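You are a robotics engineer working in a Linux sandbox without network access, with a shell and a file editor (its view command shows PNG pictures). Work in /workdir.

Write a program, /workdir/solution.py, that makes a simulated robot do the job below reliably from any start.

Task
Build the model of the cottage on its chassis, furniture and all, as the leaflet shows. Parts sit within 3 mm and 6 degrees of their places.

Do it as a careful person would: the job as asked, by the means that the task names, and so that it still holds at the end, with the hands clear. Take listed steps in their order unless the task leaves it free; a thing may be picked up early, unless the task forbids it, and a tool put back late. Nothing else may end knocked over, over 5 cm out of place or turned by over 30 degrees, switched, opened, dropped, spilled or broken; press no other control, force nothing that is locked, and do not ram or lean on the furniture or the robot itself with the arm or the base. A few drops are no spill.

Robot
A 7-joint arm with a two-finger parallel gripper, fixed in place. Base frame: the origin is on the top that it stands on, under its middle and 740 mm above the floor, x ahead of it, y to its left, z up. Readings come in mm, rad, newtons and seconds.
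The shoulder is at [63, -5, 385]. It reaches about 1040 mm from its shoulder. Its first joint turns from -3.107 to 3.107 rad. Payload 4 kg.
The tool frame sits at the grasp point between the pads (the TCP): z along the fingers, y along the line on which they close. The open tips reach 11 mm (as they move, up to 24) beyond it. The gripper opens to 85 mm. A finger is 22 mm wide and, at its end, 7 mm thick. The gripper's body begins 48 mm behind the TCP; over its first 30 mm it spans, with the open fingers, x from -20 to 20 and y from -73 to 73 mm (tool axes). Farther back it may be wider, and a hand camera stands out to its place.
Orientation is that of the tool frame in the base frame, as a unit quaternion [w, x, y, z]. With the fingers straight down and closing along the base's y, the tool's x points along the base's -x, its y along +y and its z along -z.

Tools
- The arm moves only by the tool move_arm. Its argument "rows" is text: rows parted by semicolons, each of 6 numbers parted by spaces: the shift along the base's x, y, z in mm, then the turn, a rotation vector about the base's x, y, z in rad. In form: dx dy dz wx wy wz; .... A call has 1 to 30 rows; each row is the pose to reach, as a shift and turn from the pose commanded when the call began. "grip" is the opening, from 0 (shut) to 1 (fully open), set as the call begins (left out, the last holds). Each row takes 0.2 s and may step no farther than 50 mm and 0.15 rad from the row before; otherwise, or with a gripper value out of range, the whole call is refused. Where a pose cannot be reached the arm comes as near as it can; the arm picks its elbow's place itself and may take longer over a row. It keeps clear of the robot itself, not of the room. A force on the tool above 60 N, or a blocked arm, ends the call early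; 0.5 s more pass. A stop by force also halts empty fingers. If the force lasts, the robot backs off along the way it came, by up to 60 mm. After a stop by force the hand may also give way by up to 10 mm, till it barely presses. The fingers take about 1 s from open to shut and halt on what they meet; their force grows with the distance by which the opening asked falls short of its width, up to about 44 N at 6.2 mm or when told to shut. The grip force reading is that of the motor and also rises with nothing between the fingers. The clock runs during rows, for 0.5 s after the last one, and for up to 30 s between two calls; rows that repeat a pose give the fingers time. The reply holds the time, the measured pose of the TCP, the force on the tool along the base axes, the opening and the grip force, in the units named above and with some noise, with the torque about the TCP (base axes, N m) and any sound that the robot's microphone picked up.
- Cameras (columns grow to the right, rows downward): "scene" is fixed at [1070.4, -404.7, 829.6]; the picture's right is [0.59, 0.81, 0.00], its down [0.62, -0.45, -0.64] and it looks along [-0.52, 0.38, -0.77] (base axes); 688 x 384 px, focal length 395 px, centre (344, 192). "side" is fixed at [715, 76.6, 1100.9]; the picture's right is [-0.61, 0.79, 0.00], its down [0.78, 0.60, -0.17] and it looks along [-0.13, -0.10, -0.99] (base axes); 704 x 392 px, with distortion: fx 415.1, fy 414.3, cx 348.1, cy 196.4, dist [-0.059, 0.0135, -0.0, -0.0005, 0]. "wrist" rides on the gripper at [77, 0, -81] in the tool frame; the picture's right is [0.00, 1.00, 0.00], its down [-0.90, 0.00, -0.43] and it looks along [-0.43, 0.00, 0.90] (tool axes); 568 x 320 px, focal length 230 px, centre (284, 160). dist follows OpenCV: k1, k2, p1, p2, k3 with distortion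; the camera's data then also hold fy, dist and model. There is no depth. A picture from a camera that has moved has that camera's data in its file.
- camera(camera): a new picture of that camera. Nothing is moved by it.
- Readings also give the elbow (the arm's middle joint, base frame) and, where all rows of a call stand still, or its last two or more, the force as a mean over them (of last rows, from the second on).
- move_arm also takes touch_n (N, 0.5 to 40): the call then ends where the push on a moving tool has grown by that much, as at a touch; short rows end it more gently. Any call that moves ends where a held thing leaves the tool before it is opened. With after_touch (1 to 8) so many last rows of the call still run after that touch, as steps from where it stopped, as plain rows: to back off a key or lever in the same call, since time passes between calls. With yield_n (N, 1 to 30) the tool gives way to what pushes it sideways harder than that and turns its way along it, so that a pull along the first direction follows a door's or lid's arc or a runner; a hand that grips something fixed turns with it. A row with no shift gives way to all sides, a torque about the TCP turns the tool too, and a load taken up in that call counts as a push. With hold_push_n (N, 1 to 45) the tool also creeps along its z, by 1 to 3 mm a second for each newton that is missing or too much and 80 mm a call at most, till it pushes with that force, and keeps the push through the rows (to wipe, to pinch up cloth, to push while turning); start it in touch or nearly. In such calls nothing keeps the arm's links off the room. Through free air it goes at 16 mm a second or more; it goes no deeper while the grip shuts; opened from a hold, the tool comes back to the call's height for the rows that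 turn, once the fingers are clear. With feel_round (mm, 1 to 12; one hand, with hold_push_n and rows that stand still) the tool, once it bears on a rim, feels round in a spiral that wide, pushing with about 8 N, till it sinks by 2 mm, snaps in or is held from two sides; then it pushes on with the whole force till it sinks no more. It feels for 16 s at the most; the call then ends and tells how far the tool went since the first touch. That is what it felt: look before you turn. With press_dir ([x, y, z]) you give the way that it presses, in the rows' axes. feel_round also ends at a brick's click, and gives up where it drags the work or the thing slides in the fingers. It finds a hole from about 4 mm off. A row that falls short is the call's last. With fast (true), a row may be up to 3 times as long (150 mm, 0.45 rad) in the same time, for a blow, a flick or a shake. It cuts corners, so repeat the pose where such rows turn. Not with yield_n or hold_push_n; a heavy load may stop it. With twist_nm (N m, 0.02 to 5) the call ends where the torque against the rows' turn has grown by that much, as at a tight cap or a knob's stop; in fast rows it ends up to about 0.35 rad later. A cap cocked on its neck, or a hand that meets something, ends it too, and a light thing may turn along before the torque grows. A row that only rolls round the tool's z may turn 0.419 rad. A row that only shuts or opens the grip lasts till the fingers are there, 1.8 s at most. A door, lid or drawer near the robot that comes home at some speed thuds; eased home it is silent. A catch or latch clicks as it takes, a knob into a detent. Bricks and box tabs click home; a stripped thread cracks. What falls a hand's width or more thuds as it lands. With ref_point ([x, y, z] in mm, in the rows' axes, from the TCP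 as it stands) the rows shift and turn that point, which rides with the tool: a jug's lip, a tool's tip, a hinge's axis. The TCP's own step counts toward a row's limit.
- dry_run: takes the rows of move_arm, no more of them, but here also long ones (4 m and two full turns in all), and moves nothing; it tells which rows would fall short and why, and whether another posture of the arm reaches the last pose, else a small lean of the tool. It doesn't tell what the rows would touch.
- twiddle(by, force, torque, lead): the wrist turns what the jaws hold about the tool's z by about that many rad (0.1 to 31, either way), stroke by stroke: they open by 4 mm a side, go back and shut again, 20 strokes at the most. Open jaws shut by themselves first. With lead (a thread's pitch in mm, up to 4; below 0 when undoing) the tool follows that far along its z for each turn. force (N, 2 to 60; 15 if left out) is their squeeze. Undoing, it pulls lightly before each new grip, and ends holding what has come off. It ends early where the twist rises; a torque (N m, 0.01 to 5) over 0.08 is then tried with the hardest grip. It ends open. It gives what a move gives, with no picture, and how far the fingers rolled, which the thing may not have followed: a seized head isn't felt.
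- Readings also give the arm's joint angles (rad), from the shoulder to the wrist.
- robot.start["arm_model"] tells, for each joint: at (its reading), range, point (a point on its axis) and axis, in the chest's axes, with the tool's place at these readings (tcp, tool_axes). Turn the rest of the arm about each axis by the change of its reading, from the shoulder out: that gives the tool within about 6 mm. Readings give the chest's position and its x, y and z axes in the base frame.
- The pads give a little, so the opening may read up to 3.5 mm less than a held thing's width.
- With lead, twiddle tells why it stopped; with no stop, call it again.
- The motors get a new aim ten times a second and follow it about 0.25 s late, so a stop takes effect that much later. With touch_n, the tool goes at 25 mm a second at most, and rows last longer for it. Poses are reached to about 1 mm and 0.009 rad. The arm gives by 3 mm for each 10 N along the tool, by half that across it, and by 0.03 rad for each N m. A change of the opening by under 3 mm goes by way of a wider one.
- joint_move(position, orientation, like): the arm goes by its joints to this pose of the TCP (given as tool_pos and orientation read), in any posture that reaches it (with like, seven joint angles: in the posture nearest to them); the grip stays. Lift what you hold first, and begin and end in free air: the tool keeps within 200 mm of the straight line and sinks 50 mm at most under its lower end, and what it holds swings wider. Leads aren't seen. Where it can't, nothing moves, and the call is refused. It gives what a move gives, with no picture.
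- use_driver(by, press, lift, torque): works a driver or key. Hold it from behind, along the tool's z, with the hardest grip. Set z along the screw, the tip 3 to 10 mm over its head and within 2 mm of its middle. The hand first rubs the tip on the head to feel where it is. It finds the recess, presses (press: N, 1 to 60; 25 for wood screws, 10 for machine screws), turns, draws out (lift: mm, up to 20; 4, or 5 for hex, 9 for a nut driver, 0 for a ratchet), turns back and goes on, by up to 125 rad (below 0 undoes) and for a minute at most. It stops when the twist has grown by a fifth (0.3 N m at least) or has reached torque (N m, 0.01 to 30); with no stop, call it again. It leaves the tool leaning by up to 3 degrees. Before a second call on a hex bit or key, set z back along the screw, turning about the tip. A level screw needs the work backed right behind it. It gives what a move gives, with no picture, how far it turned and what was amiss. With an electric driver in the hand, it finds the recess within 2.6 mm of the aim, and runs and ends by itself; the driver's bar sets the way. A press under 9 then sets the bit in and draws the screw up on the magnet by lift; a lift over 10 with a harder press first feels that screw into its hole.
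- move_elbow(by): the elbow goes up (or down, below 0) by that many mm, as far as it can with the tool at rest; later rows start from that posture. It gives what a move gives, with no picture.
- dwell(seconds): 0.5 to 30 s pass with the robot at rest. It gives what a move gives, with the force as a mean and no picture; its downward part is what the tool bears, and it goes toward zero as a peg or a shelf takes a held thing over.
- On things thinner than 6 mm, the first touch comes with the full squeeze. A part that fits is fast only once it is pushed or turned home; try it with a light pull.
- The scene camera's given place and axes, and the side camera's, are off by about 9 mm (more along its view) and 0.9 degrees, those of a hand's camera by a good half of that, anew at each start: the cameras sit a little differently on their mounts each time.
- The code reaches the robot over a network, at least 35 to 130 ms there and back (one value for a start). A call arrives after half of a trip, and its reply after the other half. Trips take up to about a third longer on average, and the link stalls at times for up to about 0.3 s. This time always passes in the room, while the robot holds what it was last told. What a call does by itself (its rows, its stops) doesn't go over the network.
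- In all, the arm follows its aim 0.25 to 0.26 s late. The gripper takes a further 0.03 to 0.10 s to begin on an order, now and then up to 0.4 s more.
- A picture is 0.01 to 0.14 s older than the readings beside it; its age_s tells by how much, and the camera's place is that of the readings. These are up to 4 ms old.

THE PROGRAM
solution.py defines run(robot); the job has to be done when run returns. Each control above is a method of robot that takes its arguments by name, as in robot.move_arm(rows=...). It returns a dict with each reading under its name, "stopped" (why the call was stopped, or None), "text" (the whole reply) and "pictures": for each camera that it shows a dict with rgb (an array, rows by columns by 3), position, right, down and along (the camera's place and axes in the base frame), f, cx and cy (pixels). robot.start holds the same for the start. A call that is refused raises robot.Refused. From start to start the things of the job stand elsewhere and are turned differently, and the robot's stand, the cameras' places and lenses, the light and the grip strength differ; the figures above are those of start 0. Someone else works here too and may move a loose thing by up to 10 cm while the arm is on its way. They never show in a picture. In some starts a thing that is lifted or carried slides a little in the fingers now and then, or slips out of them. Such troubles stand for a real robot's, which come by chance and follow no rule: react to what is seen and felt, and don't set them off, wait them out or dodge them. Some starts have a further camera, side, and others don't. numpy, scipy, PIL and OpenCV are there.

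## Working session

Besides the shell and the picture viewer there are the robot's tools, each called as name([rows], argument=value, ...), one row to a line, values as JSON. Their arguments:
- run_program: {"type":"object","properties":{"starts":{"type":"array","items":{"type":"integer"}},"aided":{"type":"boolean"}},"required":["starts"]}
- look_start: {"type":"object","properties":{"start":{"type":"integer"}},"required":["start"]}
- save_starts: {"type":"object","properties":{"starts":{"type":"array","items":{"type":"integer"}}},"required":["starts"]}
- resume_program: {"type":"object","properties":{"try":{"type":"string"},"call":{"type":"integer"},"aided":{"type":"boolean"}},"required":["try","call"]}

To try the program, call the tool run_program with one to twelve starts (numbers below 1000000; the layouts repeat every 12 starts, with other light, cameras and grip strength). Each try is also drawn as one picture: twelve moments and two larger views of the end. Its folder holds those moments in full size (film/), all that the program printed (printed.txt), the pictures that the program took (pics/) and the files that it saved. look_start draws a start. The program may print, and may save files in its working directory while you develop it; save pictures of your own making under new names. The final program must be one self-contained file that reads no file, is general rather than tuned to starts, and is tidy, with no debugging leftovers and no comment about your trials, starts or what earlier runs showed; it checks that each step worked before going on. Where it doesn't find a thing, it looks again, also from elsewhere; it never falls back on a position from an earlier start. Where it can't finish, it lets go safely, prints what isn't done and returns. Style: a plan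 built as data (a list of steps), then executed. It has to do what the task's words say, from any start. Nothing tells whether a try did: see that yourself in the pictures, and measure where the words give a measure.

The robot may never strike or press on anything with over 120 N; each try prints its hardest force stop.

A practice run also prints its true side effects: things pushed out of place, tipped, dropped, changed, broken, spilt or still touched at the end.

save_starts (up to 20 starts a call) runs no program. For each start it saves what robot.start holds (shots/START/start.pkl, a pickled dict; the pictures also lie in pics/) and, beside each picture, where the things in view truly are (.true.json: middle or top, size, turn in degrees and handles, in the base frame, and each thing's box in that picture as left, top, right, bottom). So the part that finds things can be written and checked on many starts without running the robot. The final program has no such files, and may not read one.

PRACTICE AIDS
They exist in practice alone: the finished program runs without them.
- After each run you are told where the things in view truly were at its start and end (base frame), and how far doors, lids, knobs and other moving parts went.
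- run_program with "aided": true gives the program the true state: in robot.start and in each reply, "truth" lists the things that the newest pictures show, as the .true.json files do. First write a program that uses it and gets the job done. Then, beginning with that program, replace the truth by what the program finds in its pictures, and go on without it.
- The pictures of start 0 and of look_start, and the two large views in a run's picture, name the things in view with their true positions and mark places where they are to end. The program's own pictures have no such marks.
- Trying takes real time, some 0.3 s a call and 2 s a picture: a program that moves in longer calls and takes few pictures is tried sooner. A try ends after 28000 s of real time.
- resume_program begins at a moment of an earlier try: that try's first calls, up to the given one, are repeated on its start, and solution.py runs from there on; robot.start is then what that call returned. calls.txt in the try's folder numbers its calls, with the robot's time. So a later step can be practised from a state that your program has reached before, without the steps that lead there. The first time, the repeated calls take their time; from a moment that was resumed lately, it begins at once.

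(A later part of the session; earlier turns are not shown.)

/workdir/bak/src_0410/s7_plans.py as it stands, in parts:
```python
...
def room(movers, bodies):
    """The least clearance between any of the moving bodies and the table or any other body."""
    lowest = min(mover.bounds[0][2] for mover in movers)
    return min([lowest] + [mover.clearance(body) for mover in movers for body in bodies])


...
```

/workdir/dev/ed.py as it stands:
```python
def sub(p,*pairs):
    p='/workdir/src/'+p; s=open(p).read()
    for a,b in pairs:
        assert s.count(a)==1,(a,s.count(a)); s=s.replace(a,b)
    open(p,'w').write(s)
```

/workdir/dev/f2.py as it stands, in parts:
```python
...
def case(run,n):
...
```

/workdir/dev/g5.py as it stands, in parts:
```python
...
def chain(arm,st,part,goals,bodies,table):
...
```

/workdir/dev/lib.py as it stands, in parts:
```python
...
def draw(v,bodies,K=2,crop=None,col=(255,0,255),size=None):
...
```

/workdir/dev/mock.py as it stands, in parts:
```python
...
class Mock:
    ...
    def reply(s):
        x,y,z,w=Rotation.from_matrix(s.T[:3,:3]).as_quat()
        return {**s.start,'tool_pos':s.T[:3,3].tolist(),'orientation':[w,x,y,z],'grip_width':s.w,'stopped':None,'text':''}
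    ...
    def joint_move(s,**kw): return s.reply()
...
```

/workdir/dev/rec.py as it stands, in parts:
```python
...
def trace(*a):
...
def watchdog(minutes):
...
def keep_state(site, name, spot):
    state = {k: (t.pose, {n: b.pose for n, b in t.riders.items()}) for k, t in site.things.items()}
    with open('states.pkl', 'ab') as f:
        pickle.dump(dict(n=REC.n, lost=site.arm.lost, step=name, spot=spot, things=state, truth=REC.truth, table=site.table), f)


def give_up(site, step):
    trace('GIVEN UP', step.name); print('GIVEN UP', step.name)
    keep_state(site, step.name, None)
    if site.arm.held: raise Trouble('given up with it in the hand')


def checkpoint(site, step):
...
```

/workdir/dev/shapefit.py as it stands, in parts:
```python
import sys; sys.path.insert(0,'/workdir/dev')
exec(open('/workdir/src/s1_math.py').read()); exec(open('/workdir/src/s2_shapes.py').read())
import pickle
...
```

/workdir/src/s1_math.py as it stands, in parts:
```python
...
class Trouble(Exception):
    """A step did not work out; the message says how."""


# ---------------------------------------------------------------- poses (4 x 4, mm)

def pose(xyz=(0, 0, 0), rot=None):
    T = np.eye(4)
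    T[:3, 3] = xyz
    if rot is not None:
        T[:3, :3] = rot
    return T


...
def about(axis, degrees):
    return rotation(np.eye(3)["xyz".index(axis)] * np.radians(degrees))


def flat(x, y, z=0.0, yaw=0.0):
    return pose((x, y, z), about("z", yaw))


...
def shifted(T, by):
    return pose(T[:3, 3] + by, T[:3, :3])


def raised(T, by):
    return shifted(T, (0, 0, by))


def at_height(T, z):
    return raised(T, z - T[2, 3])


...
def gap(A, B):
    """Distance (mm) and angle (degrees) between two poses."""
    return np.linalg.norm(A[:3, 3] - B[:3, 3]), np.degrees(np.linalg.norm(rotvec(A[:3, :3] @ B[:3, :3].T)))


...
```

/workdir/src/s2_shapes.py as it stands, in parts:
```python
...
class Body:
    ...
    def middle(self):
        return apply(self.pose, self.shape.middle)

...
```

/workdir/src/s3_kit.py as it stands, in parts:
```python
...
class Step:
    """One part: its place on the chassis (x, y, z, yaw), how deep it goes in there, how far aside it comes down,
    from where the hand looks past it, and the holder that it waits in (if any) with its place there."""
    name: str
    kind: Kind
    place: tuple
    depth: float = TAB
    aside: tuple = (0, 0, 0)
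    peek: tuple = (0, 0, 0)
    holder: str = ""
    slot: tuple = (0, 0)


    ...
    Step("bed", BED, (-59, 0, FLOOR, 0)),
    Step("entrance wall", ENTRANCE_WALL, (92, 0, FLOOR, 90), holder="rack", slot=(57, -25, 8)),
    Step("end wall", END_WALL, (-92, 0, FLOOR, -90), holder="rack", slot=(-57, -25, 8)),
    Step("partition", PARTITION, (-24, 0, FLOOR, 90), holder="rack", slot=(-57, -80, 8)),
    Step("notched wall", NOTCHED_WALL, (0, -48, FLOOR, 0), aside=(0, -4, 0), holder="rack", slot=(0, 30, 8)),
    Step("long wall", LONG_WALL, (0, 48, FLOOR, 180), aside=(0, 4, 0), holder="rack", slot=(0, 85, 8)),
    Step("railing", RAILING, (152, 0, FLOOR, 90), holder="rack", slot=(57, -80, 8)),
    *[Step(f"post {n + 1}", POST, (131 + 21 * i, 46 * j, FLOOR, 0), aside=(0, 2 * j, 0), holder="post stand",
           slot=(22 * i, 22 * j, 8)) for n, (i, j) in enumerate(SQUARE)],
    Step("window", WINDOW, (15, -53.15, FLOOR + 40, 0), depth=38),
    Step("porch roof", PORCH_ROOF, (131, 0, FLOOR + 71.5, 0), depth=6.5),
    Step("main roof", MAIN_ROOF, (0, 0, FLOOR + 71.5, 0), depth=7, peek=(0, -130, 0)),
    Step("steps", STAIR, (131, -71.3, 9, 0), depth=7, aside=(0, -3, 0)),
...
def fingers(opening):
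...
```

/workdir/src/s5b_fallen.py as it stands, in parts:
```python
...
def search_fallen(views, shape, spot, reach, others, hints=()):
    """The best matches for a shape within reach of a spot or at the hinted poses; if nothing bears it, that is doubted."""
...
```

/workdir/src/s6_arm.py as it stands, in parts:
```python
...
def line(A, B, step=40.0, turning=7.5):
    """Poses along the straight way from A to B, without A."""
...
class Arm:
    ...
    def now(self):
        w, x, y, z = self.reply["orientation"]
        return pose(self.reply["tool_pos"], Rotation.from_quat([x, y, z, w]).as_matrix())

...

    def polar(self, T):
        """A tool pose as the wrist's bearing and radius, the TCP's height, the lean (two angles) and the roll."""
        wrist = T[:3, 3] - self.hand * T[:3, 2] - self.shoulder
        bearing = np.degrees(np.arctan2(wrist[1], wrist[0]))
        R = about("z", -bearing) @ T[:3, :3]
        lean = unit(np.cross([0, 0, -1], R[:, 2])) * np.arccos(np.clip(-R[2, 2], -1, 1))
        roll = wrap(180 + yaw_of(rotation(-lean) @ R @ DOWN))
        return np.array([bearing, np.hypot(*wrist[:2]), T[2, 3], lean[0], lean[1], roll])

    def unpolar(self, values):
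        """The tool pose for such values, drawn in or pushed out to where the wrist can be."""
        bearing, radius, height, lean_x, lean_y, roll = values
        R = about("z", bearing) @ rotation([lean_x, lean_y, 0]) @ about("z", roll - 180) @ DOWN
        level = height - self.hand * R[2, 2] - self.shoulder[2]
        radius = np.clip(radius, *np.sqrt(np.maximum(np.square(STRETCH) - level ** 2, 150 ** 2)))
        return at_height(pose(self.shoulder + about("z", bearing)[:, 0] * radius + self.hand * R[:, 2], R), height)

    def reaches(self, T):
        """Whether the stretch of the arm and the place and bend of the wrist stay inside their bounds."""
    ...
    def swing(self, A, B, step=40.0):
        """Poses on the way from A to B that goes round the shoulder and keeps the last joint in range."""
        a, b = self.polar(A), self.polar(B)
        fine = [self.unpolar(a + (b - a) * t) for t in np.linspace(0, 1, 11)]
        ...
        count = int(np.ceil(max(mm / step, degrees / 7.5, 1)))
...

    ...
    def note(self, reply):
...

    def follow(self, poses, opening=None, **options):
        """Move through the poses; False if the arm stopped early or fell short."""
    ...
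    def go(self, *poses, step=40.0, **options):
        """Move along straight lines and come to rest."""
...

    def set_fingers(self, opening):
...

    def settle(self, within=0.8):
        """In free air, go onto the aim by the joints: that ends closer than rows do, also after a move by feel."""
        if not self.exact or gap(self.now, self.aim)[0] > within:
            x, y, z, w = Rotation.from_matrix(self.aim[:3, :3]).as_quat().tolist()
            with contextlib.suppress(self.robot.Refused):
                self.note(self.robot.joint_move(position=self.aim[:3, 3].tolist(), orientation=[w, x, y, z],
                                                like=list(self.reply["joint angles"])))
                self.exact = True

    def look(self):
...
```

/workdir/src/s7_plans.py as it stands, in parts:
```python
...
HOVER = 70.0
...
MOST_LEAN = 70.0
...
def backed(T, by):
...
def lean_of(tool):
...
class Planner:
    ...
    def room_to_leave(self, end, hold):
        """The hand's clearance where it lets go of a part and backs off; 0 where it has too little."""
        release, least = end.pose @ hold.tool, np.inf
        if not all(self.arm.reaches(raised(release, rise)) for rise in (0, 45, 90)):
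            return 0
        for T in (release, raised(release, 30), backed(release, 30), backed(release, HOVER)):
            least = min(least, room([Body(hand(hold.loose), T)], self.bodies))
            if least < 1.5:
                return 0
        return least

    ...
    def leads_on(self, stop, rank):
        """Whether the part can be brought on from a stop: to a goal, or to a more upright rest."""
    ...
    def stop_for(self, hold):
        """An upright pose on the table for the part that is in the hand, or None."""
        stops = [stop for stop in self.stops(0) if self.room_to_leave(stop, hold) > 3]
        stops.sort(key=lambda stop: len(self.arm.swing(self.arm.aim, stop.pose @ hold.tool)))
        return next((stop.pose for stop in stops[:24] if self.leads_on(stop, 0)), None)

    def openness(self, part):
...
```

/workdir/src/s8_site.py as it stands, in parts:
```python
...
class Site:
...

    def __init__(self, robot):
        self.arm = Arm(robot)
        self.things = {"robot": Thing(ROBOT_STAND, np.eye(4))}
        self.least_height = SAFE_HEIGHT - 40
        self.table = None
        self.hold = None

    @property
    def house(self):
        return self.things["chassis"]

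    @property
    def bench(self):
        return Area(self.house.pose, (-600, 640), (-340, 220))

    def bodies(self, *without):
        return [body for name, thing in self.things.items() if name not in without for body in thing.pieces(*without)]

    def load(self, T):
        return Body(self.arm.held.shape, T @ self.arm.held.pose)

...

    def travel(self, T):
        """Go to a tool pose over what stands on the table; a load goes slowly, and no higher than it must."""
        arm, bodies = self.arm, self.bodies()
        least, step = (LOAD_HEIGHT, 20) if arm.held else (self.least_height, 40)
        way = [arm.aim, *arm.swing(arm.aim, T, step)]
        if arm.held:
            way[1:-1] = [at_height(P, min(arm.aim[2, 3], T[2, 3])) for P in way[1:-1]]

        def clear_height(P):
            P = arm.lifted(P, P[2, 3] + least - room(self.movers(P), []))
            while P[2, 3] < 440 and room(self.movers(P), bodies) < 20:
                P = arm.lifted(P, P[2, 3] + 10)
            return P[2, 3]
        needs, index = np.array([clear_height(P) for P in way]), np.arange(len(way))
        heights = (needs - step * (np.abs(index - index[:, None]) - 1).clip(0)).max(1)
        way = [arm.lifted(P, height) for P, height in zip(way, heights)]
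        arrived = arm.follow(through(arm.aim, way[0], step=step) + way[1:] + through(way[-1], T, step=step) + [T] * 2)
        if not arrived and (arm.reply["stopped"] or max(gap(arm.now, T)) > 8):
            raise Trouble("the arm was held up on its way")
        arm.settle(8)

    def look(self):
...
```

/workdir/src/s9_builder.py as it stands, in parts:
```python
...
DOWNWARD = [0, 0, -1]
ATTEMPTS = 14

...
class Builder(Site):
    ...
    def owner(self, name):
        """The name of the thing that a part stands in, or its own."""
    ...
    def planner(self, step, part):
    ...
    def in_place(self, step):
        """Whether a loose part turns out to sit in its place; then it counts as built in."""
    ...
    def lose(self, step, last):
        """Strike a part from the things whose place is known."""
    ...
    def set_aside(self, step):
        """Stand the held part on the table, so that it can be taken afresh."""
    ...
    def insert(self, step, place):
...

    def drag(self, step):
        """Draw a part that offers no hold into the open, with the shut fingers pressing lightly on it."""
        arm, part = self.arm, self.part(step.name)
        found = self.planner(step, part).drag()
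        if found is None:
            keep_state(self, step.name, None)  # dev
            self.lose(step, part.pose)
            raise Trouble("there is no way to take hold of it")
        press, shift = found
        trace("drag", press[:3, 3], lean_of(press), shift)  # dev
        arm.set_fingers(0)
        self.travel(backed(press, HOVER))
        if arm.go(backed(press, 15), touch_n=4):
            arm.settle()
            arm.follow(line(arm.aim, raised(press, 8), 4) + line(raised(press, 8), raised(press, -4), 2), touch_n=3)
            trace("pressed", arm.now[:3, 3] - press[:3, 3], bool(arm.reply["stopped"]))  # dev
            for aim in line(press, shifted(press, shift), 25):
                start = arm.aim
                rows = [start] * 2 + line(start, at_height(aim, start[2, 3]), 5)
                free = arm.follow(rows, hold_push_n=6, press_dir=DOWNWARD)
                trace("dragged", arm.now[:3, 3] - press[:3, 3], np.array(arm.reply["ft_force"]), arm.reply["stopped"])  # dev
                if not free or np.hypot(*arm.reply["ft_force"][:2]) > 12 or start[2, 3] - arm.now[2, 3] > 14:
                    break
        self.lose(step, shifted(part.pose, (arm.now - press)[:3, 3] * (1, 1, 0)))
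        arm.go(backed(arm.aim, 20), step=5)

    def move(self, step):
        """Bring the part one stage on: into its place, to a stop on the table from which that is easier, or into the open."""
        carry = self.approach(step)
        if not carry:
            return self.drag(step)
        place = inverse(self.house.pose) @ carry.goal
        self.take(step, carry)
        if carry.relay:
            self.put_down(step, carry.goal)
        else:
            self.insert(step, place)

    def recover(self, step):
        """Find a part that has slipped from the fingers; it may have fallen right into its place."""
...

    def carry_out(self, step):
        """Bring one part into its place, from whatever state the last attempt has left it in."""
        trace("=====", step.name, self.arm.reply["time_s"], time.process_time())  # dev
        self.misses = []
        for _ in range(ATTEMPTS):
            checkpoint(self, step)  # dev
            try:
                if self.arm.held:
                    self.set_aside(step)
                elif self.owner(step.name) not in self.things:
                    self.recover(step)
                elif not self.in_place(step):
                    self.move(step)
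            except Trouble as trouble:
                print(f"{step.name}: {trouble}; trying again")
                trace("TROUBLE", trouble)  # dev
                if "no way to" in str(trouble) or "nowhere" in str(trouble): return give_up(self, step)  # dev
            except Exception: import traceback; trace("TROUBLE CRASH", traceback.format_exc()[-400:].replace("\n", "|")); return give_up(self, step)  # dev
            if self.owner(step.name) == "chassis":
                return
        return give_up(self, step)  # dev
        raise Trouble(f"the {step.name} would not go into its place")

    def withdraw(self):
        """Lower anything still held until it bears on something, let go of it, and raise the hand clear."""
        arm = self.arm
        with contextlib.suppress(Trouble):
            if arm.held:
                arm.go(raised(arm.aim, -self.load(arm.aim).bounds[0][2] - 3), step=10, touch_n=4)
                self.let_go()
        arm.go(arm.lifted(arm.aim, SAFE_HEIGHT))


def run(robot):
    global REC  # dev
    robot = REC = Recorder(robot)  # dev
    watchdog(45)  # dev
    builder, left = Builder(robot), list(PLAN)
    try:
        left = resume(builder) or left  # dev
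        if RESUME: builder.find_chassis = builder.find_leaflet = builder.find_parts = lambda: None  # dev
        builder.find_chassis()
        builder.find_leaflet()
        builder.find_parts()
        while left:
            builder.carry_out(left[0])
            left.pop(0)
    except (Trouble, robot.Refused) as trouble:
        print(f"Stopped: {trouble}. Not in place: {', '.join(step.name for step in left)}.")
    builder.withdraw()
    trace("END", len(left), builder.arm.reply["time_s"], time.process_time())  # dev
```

```bash
cd /workdir; cat > /tmp/e.py <<'E'
exec(open('/workdir/dev/ed.py').read())
sub('s1_math.py',('''    """A step did not work out; the message says how."""
''','''    """A step did not work out; the message says how."""


class Stuck(Trouble):
    """There is no use in trying the step again as things stand."""
'''))
sub('s6_arm.py',
('''    def settle(self, within=0.8):
        """In free air, go onto the aim by the joints: that ends closer than rows do, also after a move by feel."""
        if not self.exact or gap(self.now, self.aim)[0] > within:
            x, y, z, w = Rotation.from_matrix(self.aim[:3, :3]).as_quat().tolist()
            with contextlib.suppress(self.robot.Refused):
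                self.note(self.robot.joint_move(position=self.aim[:3, 3].tolist(), orientation=[w, x, y, z],
                                                like=list(self.reply["joint angles"])))
                self.exact = True
''','''    def take_posture(self, angles):
        """Go onto the aim by the joints, in the posture nearest to these angles."""
        x, y, z, w = Rotation.from_matrix(self.aim[:3, :3]).as_quat().tolist()
        with contextlib.suppress(self.robot.Refused):
            self.note(self.robot.joint_move(position=self.aim[:3, 3].tolist(), orientation=[w, x, y, z], like=angles.tolist()))
            self.exact = True

    def settle(self, within=0.8):
        """In free air, a move by the joints ends closer than rows do, also after a move by feel."""
        if not self.exact or gap(self.now, self.aim)[0] > within:
            self.take_posture(self.angles)

    def raise_elbow(self):
        """Bring the elbow back up where a leaning tool has swung it aside."""
        if abs((self.reply["elbow"] - self.shoulder) @ about("z", self.polar(self.now)[0])[:, 1]) > 130:
            trace("elbow", (self.reply["elbow"] - self.shoulder) @ about("z", self.polar(self.now)[0])[:, 1])  # dev
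            self.note(self.robot.move_elbow(by=300))
            self.aim, self.exact = self.now, False
'''),
('''    def polar(self, T):
''','''    @property
    def angles(self):
        return np.array(self.reply["joint angles"], float)

    def polar(self, T):
'''))
sub('s7_plans.py',
('''        if not all(self.arm.reaches(raised(release, rise)) for rise in (0, 45, 90)):
''','''        if not all(map(self.arm.reaches, (release, raised(release, 45), raised(release, 90), backed(release, HOVER)))):
'''),
('''        """An upright pose on the table for the part that is in the hand, or None."""
        stops = [stop for stop in self.stops(0) if self.room_to_leave(stop, hold) > 3]
        stops.sort(key=lambda stop: len(self.arm.swing(self.arm.aim, stop.pose @ hold.tool)))
        return next((stop.pose for stop in stops[:24] if self.leads_on(stop, 0)), None)
''','''        """A pose on the table for the part that is in the hand, as upright as may be and best one that leads on, or None."""
        stops = [(rank, len(self.arm.swing(self.arm.aim, stop.pose @ hold.tool)), stop)
                 for index, (rank, rest) in enumerate(self.rests) if lean_of(rest @ hold.tool) <= MOST_LEAN + 5
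                 for stop in self.stops(index) if self.room_to_leave(stop, hold)]
        stops.sort(key=lambda item: item[:2])
        return next(itertools.chain((stop.pose for rank, _, stop in stops[:24] if self.leads_on(stop, rank)),
                                    (stop.pose for _, _, stop in stops)), None)
'''))
sub('s8_site.py',
('''    def travel(self, T):
        """Go to a tool pose over what stands on the table; a load goes slowly, and no higher than it must."""
''','''    def fly(self, T):
        """Go to a tool pose over what stands on the table; a load goes slowly, and no higher than it must."""
'''),
('''        if not arrived and (arm.reply["stopped"] or max(gap(arm.now, T)) > 8):
            raise Trouble("the arm was held up on its way")
        arm.settle(8)
''','''        return arrived or not arm.reply["stopped"] and max(gap(arm.now, T)) < 8

    def right_wrist(self):
        """Turn back a wrist that has come out of a lean upside down; high up and nearly straight, that takes little room."""
        arm = self.arm
        trace("wrist", arm.angles)  # dev
        x, y, _ = self.house.pose[:3, 3] - arm.shoulder
        self.fly(arm.unpolar([np.degrees(np.arctan2(y, x)), 350, 420, 0, -0.65, np.copysign(90, -arm.angles[6])]))
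        angles = arm.angles
        angles[4:] = angles[4] - np.copysign(np.pi, angles[4]), -angles[5], angles[6] - np.copysign(np.pi, angles[6])
        arm.take_posture(angles)
        trace("wrist", arm.angles)  # dev

    def travel(self, T):
        """Go to a tool pose with the arm in a good posture."""
        arm = self.arm
        arm.raise_elbow()
        if abs(arm.angles[4]) > 1.8 and arm.angles[5] < -0.2 and "chassis" in self.things:
            self.right_wrist()
        if not self.fly(T):
            raise Trouble("the arm was held up on its way")
        arm.settle(8)
'''))
s=open('/workdir/src/s9_builder.py').read()
a=s.index('    def drag(self, step):'); b=s.index('    def move(self, step):')
s=s[:a]+'''    def draw(self, shove):
        """Feel for the top of a part, and draw it along with a light push on it."""
        arm, above = self.arm, raised(shove.start, 6)
        arm.follow(line(arm.aim, above, 4) + line(above, raised(shove.start, -4), 2), touch_n=3)
        trace("pressed", arm.now[:3, 3] - shove.start[:3, 3], bool(arm.reply["stopped"]))  # dev
        for aim in line(shove.start, shifted(shove.start, shove.shift), 25):
            start = arm.aim
            free = arm.follow([start] * 2 + line(start, at_height(aim, start[2, 3]), 5), hold_push_n=6, press_dir=DOWNWARD)
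            trace("dragged", arm.now[:3, 3] - shove.start[:3, 3], np.array(arm.reply["ft_force"]), arm.reply["stopped"])  # dev
            if not free or np.hypot(*arm.reply["ft_force"][:2]) > 12 or start[2, 3] - arm.now[2, 3] > 14:
                break

    def shove(self, step):
        """Slide a part that offers no hold into the open, with the shut fingers."""
        arm, part = self.arm, self.part(step.name)
        shove = self.planner(step, part).shove()
        if shove is None:
            keep_state(self, step.name, None)  # dev
            raise Stuck("there is no way to take hold of it")
        trace("shove", shove.bearing, shove.start[:3, 3], lean_of(shove.start), shove.shift)  # dev
        self.misses.append(flat(*part.middle[:2], 0, np.degrees(np.arctan2(*shove.shift[1::-1]))))
        arm.set_fingers(0)
        self.travel(backed(shove.start, HOVER))
        if arm.go(backed(shove.start, 15), touch_n=4):
            arm.settle()
            if shove.bearing:
                self.draw(shove)
            elif arm.go(shove.start, step=4, touch_n=4):
                arm.go(shifted(shove.start, shove.shift), step=5, touch_n=8)
                trace("pushed", arm.now[:3, 3] - shove.start[:3, 3], arm.reply["stopped"])  # dev
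        self.lose(step, shifted(part.pose, (arm.now - shove.start)[:3, 3] * (1, 1, 0)))
        arm.go(backed(arm.aim, 20), step=5)

'''+s[b:]
s=s.replace('return self.drag(step)','return self.shove(step)').replace('ATTEMPTS = 14','ATTEMPTS = 22\nROUNDS = 3')
a=s.index('    def carry_out(self, step):'); b=s.index('    def withdraw(self):')
s=s[:a]+'''    def carry_out(self, step):
        """Bring one part into its place, from whatever state the last attempt has left it in."""
        trace("=====", step.name, self.arm.reply["time_s"], time.process_time())  # dev
        self.misses = []
        for _ in range(ATTEMPTS):
            checkpoint(self, step)  # dev
            try:
                if self.arm.held:
                    self.set_aside(step)
                elif self.owner(step.name) not in self.things:
                    self.recover(step)
                elif not self.in_place(step):
                    self.move(step)
            except Stuck:
                raise
            except (Trouble, ValueError, self.arm.robot.Refused) as trouble:
                print(f"{step.name}: {trouble}; trying again")
                trace("TROUBLE", trouble)  # dev
                if not isinstance(trouble, Trouble): import traceback; trace("TROUBLE CRASH", traceback.format_exc()[-600:].replace("\\n", "|"))  # dev
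                if "nowhere" in str(trouble): return give_up(self, step)  # dev
            except Exception: import traceback; trace("TROUBLE CRASH", traceback.format_exc()[-600:].replace("\\n", "|")); return give_up(self, step)  # dev
            if self.owner(step.name) == "chassis":
                return
        return give_up(self, step)  # dev
        raise Trouble(f"the {step.name} would not go into its place")

    def build(self, left):
        """Work off a list of steps; a part that is stuck waits for the others of its stage, and is then looked at anew."""
        put_off = collections.Counter()
        while left:
            step = left[0]
            if put_off[step.name]:
                self.lose(step, self.part(step.name).pose)
            try:
                self.carry_out(step)
            except Stuck as trouble:
                trace("TROUBLE", trouble)  # dev
                put_off[step.name] += 1
                if put_off[step.name] == ROUNDS - 1: give_up(self, left.pop(0)); continue  # dev
                if put_off[step.name] == ROUNDS:
                    raise Trouble(f"{step.name}: {trouble}") from None
                left.insert(sum(other.stage == step.stage for other in left), step)
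            left.pop(0)

'''+s[b:]
s=s.replace('''        while left:
            builder.carry_out(left[0])
            left.pop(0)
    except (Trouble, robot.Refused)''','''        builder.build(left)
    except (Trouble, ValueError, robot.Refused)''').replace('watchdog(45)','watchdog(95)')
open('/workdir/src/s9_builder.py','w').write(s)
s=open('/workdir/src/s3_kit.py').read()
import re
for names,st in ((['sofa','kitchen','bed'],2),(['entrance wall','end wall','partition'],3),(['notched wall','long wall'],4),(['railing','window'],5),(['porch roof','main roof'],6),(['steps','chimney'],7)):
    for n in names:
        assert f'Step("{n}"' in s; s=s.replace(f'Step("{n}"',f'Step({st}, "{n}"')
s=s.replace('Step(f"post','Step(5, f"post').replace('''    """One part: its place on the chassis (x, y, z, yaw), how deep it goes in there, how far aside it comes down,
    from where the hand looks past it, and the holder that it waits in (if any) with its place there."""
''','''    """One part: its stage in the leaflet, its place on the chassis (x, y, z, yaw), how deep it goes in there, how far
    aside it comes down, from where the hand looks past it, and the holder that it waits in with its place there."""
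    stage: int
''')
open('/workdir/src/s3_kit.py','w').write(s)
E
python /tmp/e.py; cat /tmp/f3a.txt /tmp/f3b.txt
```

```text
156 74 sofa away 60 58+89 d0 t-1 | close 59+87 d1 t1 57s
165 135 entrance wall away 51 17+64 d9 t77 | close 9+62 d1 t1 62s
```

```bash
cd /workdir; sleep 120; cat /tmp/f3a.txt /tmp/f3b.txt; top -bn1 | head -12
```

```text
156 74 sofa away 60 58+89 d0 t-1 | close 59+87 d1 t1 57s
156 220 entrance wall away 32 33+84 d1 t0 | close 31+82 d1 t1 66s
165 135 entrance wall away 51 17+64 d9 t77 | close 9+62 d1 t1 62s
165 217 end wall away 18 32+83 d1 t0 | close 33+77 d5 t0 59s
165 346 notched wall away 48 10+80 d1 t-1 35s
top - 06:39:41 up 14:44,  0 users,  load average: 2.09, 1.39, 1.76
Tasks: 74 total, 3 running, 71 sleep, 0 d-sleep, 0 stopped, 0 zombie
%Cpu(s): 84.4 us,  4.4 sy,  0.0 ni,  0.0 id,  0.0 wa,  0.0 hi,  0.0 si, 11.1 st 
MiB Mem :   3987.3 total,   2757.5 free,    925.3 used,    542.7 buff/cache     
MiB Swap:      0.0 total,      0.0 free,      0.0 used.   3061.9 avail Mem 

  PID USER      PR  NI    VIRT    RES    SHR S  %CPU  %MEM     TIME+ COMMAND
 7728 agent     20   0  615516 314564  51464 R 100.0   7.7   3:00.61 python3.13
 7730 agent     20   0  681580 376496  51488 R  81.6   9.2   3:01.22 python3.13
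    1 root      10 -10   68372  14220   9980 S   0.0   0.3   3:50.91 process_a+
    2 root      20   0       0      0      0 S   0.0   0.0   0:00.00 kthreadd
    3 root      20   0       0      0      0 S   0.0   0.0   0:00.00 pool_work+
```

```bash
cd /workdir; pkill -f dev/f3.py; cat > /tmp/t.py <<'E'
exec(open('/workdir/dev/f2.py').read())
import cProfile,pstats
c=case('020_start165',217)
pr=cProfile.Profile(); pr.enable()
F=search_fallen(c['V'][:6],c['shape'],c['st']['spot'],40,c['others'])
pr.disable(); pstats.Stats(pr).sort_stats('cumtime').print_stats(38)
E
python /tmp/t.py | cut -c1-150 | sed 's#/workdir/src/##' | tail -44
```

```text
   Ordered by: cumulative time
   List reduced from 279 to 38 due to restriction <38>

   ncalls  tottime  percall  cumtime  percall filename:lineno(function)
        1    0.003    0.003   36.389   36.389 s5b_fallen.py:142(search_fallen)
        2    0.023    0.012   31.100   15.550 s5b_fallen.py:149(settled)
        2    0.065    0.032   14.324    7.162 s5b_fallen.py:107(climb)
      108    2.421    0.022   11.230    0.104 s5b_fallen.py:73(rate)
      964    6.128    0.006   10.415    0.011 s5b_fallen.py:67(along)
      321    0.091    0.000    9.592    0.030 s5b_fallen.py:95(guesses)
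       34    0.002    0.000    7.931    0.233 s5_search.py:178(settle)
       34    0.122    0.004    7.573    0.223 s4_vision.py:161(fit)
      408    0.969    0.002    5.645    0.014 s4_vision.py:104(find_edges)
      439    0.025    0.000    4.374    0.010 s5_search.py:91(agreement)
     1755    0.665    0.000    4.323    0.002 s5_search.py:71(judge)
     7439    0.299    0.000    3.625    0.000 s5b_fallen.py:29(shows)
      406    0.015    0.000    3.068    0.008 s5_search.py:171(best_views)
     5684    0.090    0.000    3.046    0.001 s5_search.py:172(cost)
    14286    1.019    0.000    3.000    0.000 s2_shapes.py:132(distance)
    18768    1.203    0.000    2.780    0.000 s2_shapes.py:143(hides)
      976    1.859    0.002    2.775    0.003 s5b_fallen.py:8(products)
        1    0.146    0.146    2.709    2.709 s5b_fallen.py:47(__init__)
     7631    1.659    0.000    2.503    0.000 s2_shapes.py:79(cast)
    19691    0.636    0.000    2.453    0.000 s4_vision.py:68(pixels)
      446    0.007    0.000    2.248    0.005 s5b_fallen.py:126(vacant)
   196137    2.101    0.000    2.101    0.000 {method 'reduce' of 'numpy.ufunc' objects}
        1    0.175    0.175    1.856    1.856 s5b_fallen.py:77(lines)
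     1768    0.170    0.000    1.657    0.001 s4_vision.py:135(misfit)
      436    0.010    0.000    1.586    0.004 {built-in method builtins.all}
     9567    0.085    0.000    1.576    0.000 s5b_fallen.py:129(<genexpr>)
    24401    0.086    0.000    1.546    0.000 s1_math.py:50(inverse)
    15392    0.040    0.000    1.445    0.000 {built-in method builtins.sorted}
     7439    0.027    0.000    1.434    0.000 s5_search.py:68(shows)
    16633    0.517    0.000    1.263    0.000 s4_vision.py:90(lookup)
    14287    0.522    0.000    1.261    0.000 s2_shapes.py:90(distance)
    18396    0.266    0.000    1.160    0.000 s2_shapes.py:139(clearance)
      430    0.079    0.000    1.123    0.003 s5b_fallen.py:132(borne)
        6    0.074    0.012    1.049    0.175 s5b_fallen.py:33(new_edges)
      408    0.098    0.000    0.986    0.002 s2_shapes.py:99(clear_edges)
```

```bash
cd /workdir && ls && wc -l src/*.py && cat dev/build.py && cat dev/rec.py
```

```text
bak
dev
pics
runs
shots
solution.py
src
start0
trace.txt
    90 src/s1_math.py
   173 src/s2_shapes.py
   162 src/s3_kit.py
   197 src/s4_vision.py
   211 src/s5_search.py
   189 src/s5b_fallen.py
   149 src/s6_arm.py
   398 src/s7_plans.py
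   301 src/s8_site.py
   322 src/s9_builder.py
  2192 total
import sys,glob
final='final' in sys.argv
text=''.join(open(f).read()+'\n' for f in sorted(glob.glob('/workdir/src/s*.py')))
if final: text=''.join(l for l in text.splitlines(True) if not l.rstrip().endswith('# dev'))
else: text+=open('/workdir/dev/rec.py').read().replace('@DROPS@',sys.argv[1] if len(sys.argv)>1 else '0, 0, 0').replace('@RESUME@',repr((sys.argv[2],int(sys.argv[3]))) if len(sys.argv)>2 else 'None').replace('@STEPS@',sys.argv[4] if len(sys.argv)>4 else '99')
text=text.rstrip()+'\n'
compile(text,'solution.py','exec'); open('/workdir/solution.py','w').write(text); print(len(text.splitlines()),'lines')

import pickle, time, os


DROP_CHANCE, MOST_DROPS, SEED = @DROPS@
RESUME = @RESUME@


class Recorder:
    def __init__(self, robot):
        self.robot, self.start, self.Refused = robot, robot.start, robot.Refused
        self.n, self.step = 0, None
        self.fuse, self.drops, self.truth, self.seen = None, 0, [], {}
        self.rng = np.random.default_rng(int(sum(robot.start['joint angles']) * 1e3 + 1e5) + (0 if RESUME else int(robot.start['pictures']['scene']['rgb'].sum())) + SEED)
        self.file = open('calls.pkl', 'wb')
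        pickle.dump(('start', {}, robot.start), self.file)

    def inject(self, kw):
        """Practice only: open the fingers at a random row of a carry."""
        if 'grip' in kw:
            chance = DROP_CHANCE * (2 if self.last['grip_width'] < 24 and any(w in str(STEP_NOW) for w in ('wall', 'partition', 'railing')) else 1)
            late = 13 if self.rng.random() < 0.6 else 40
            self.fuse = int(self.rng.integers(4, late)) if kw['grip'] == 0 and self.fresh() and self.rng.random() < chance and self.drops < MOST_DROPS else None
            return None
        if self.fuse is None or 'hold_push_n' in kw: return None
        rows = kw['rows'].split(';')
        if self.fuse >= len(rows):
            self.fuse -= len(rows); return None
        k, self.fuse = self.fuse, None
        v = np.array([r.split() for r in rows], float)
        base = v[k - 1] if k else np.zeros(6)
        width = self.last['grip_width']
        if k: self.move_arm(**{**kw, 'rows': ';'.join(rows[:k])}, plain=1)
        rest = [np.r_[r[:3] - base[:3], rotvec(rotation(r[3:]) @ rotation(base[3:]).T)] for r in v[k:k + 2]]
        self.move_arm(rows=';'.join(' '.join(f'{x:.5f}' for x in r) for r in rest), grip=min((width + 4) / 85, 1), plain=1)
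        self.drops += 1
        trace('INJECTED', k)
        return {**self.last, 'stopped': 'the held thing left the tool'}

    def fresh(self):
        new, self.step = self.step != STEP_NOW, STEP_NOW
        return new

    def __getattr__(self, name):
        def call(**kw):
            if name == 'move_arm' and not kw.pop('plain', 0) and (r := self.inject(kw)): return r
            self.n += 1
            r = getattr(self.robot, name)(**kw)
            pickle.dump((name, kw, r), self.file); self.file.flush()
            if 'grip_width' in r: self.last = r
            if r.get('truth'):
                self.truth = r['truth']
                self.seen.update({(t['name'], i if t['name'] == 'porch post' else 0): t for i, t in enumerate(t for t in sorted(self.truth, key=lambda t: t['name'] != 'porch post'))})
            return r
        return call


TRACE = open('trace.txt', 'w')
REC = STEP_NOW = None


def trace(*a):
    global STEP_NOW
    if a[0] == '=====': STEP_NOW = a[1]
    def f(x):
        if isinstance(x, (float, np.floating)): return f'{x:.2f}'
        if isinstance(x, np.ndarray): return '[' + ' '.join(f'{v:.2f}' for v in x.ravel()) + ']'
        return str(x)
    TRACE.write(f'#{REC.n if REC else 0} ' + ' '.join(f(x) for x in a) + '\n'); TRACE.flush()


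def six(A, B):
    """A relative to B, in B's axes: mm and degrees."""
    D = inverse(B) @ A
    return np.r_[D[:3, 3], np.degrees(rotvec(D))]


def truth_off(body, frame):
    """Truth's centre (in the frame's axes), yaw and tilt of the nearest like-sized thing, relative to a body."""
    truth = [t for t in (getattr(REC, 'truth', None) or [])] if REC and 'truth' in REC.__dict__ else []
    size = np.sort(body.shape.high - body.shape.low)
    truth = [t for t in truth if np.abs(np.sort(t['size']) - size).max() < 7]
    if not truth: return '-'
    t = min(truth, key=lambda t: np.linalg.norm(t['centre'] - body.middle))
    return np.r_[(t['centre'] - body.middle) @ frame[:3, :3], (t['yaw'] - yaw_of(body.pose) + 45) % 90 - 45, t['tilt']].round(1)


def watchdog(minutes):
    import signal

    def stop(*_):
        trace('WATCHDOG')
        print('watchdog'); os._exit(3)
    signal.signal(signal.SIGALRM, stop); signal.alarm(int(minutes * 60))


def keep_state(site, name, spot):
    state = {k: (t.pose, {n: b.pose for n, b in t.riders.items()}) for k, t in site.things.items()}
    with open('states.pkl', 'ab') as f:
        pickle.dump(dict(n=REC.n, lost=site.arm.lost, step=name, spot=spot, things=state, truth=REC.truth, table=site.table), f)


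def give_up(site, step):
    trace('GIVEN UP', step.name); print('GIVEN UP', step.name)
    keep_state(site, step.name, None)
    if site.arm.held: raise Trouble('given up with it in the hand')


def checkpoint(site, step):
    if site.arm.held: return
    things = {k: (t.pose, {n: b.pose for n, b in t.riders.items()}, t.symmetry) for k, t in site.things.items()}
    arm = site.arm
    with open('resume.pkl', 'ab') as f:
        pickle.dump(dict(n=REC.n, step=step.name, things=things, lost=arm.lost, mount=arm.lens.mount, cast=arm.lens.cast, table=site.table,
                         least=site.least_height, bounds=[b.pose for b in arm.out_of_bounds], truth=REC.truth), f)
    trace('checkpoint')


def resume(site):
    if not RESUME: return None
    run, n = RESUME
    with open(f'/workdir/runs/{run}/resume.pkl', 'rb') as f:
        while (st := pickle.load(f))['n'] != n: pass
    steps = {s.name: s for s in PLAN}
    fixed = {'robot': ROBOT_STAND, 'chassis': CHASSIS, 'leaflet': LEAFLET, **{h: v[0] for h, v in HOLDERS.items()}}
    site.things = {k: Thing(fixed.get(k) or steps[k].kind.shape, T, sym, {m: Body(steps[m].kind.shape, P) for m, P in riders.items()}) for k, (T, riders, sym) in st['things'].items()}
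    arm = site.arm
    arm.lost, arm.lens.mount, arm.lens.cast, site.table, site.least_height = st['lost'], st['mount'], st['cast'], st['table'], st['least']
    arm.out_of_bounds = [Body(BEHIND_BENCH, T) for T in st['bounds']]
    REC.n, REC.last = n, arm.reply
    trace('calibrated', 1.0, site.house.pose[:3, 3], yaw_of(site.house.pose), six(arm.lens.mount, MOUNT))
    return PLAN[list(steps).index(st['step']):][:RESUME_STEPS]


RESUME_STEPS = @STEPS@
```

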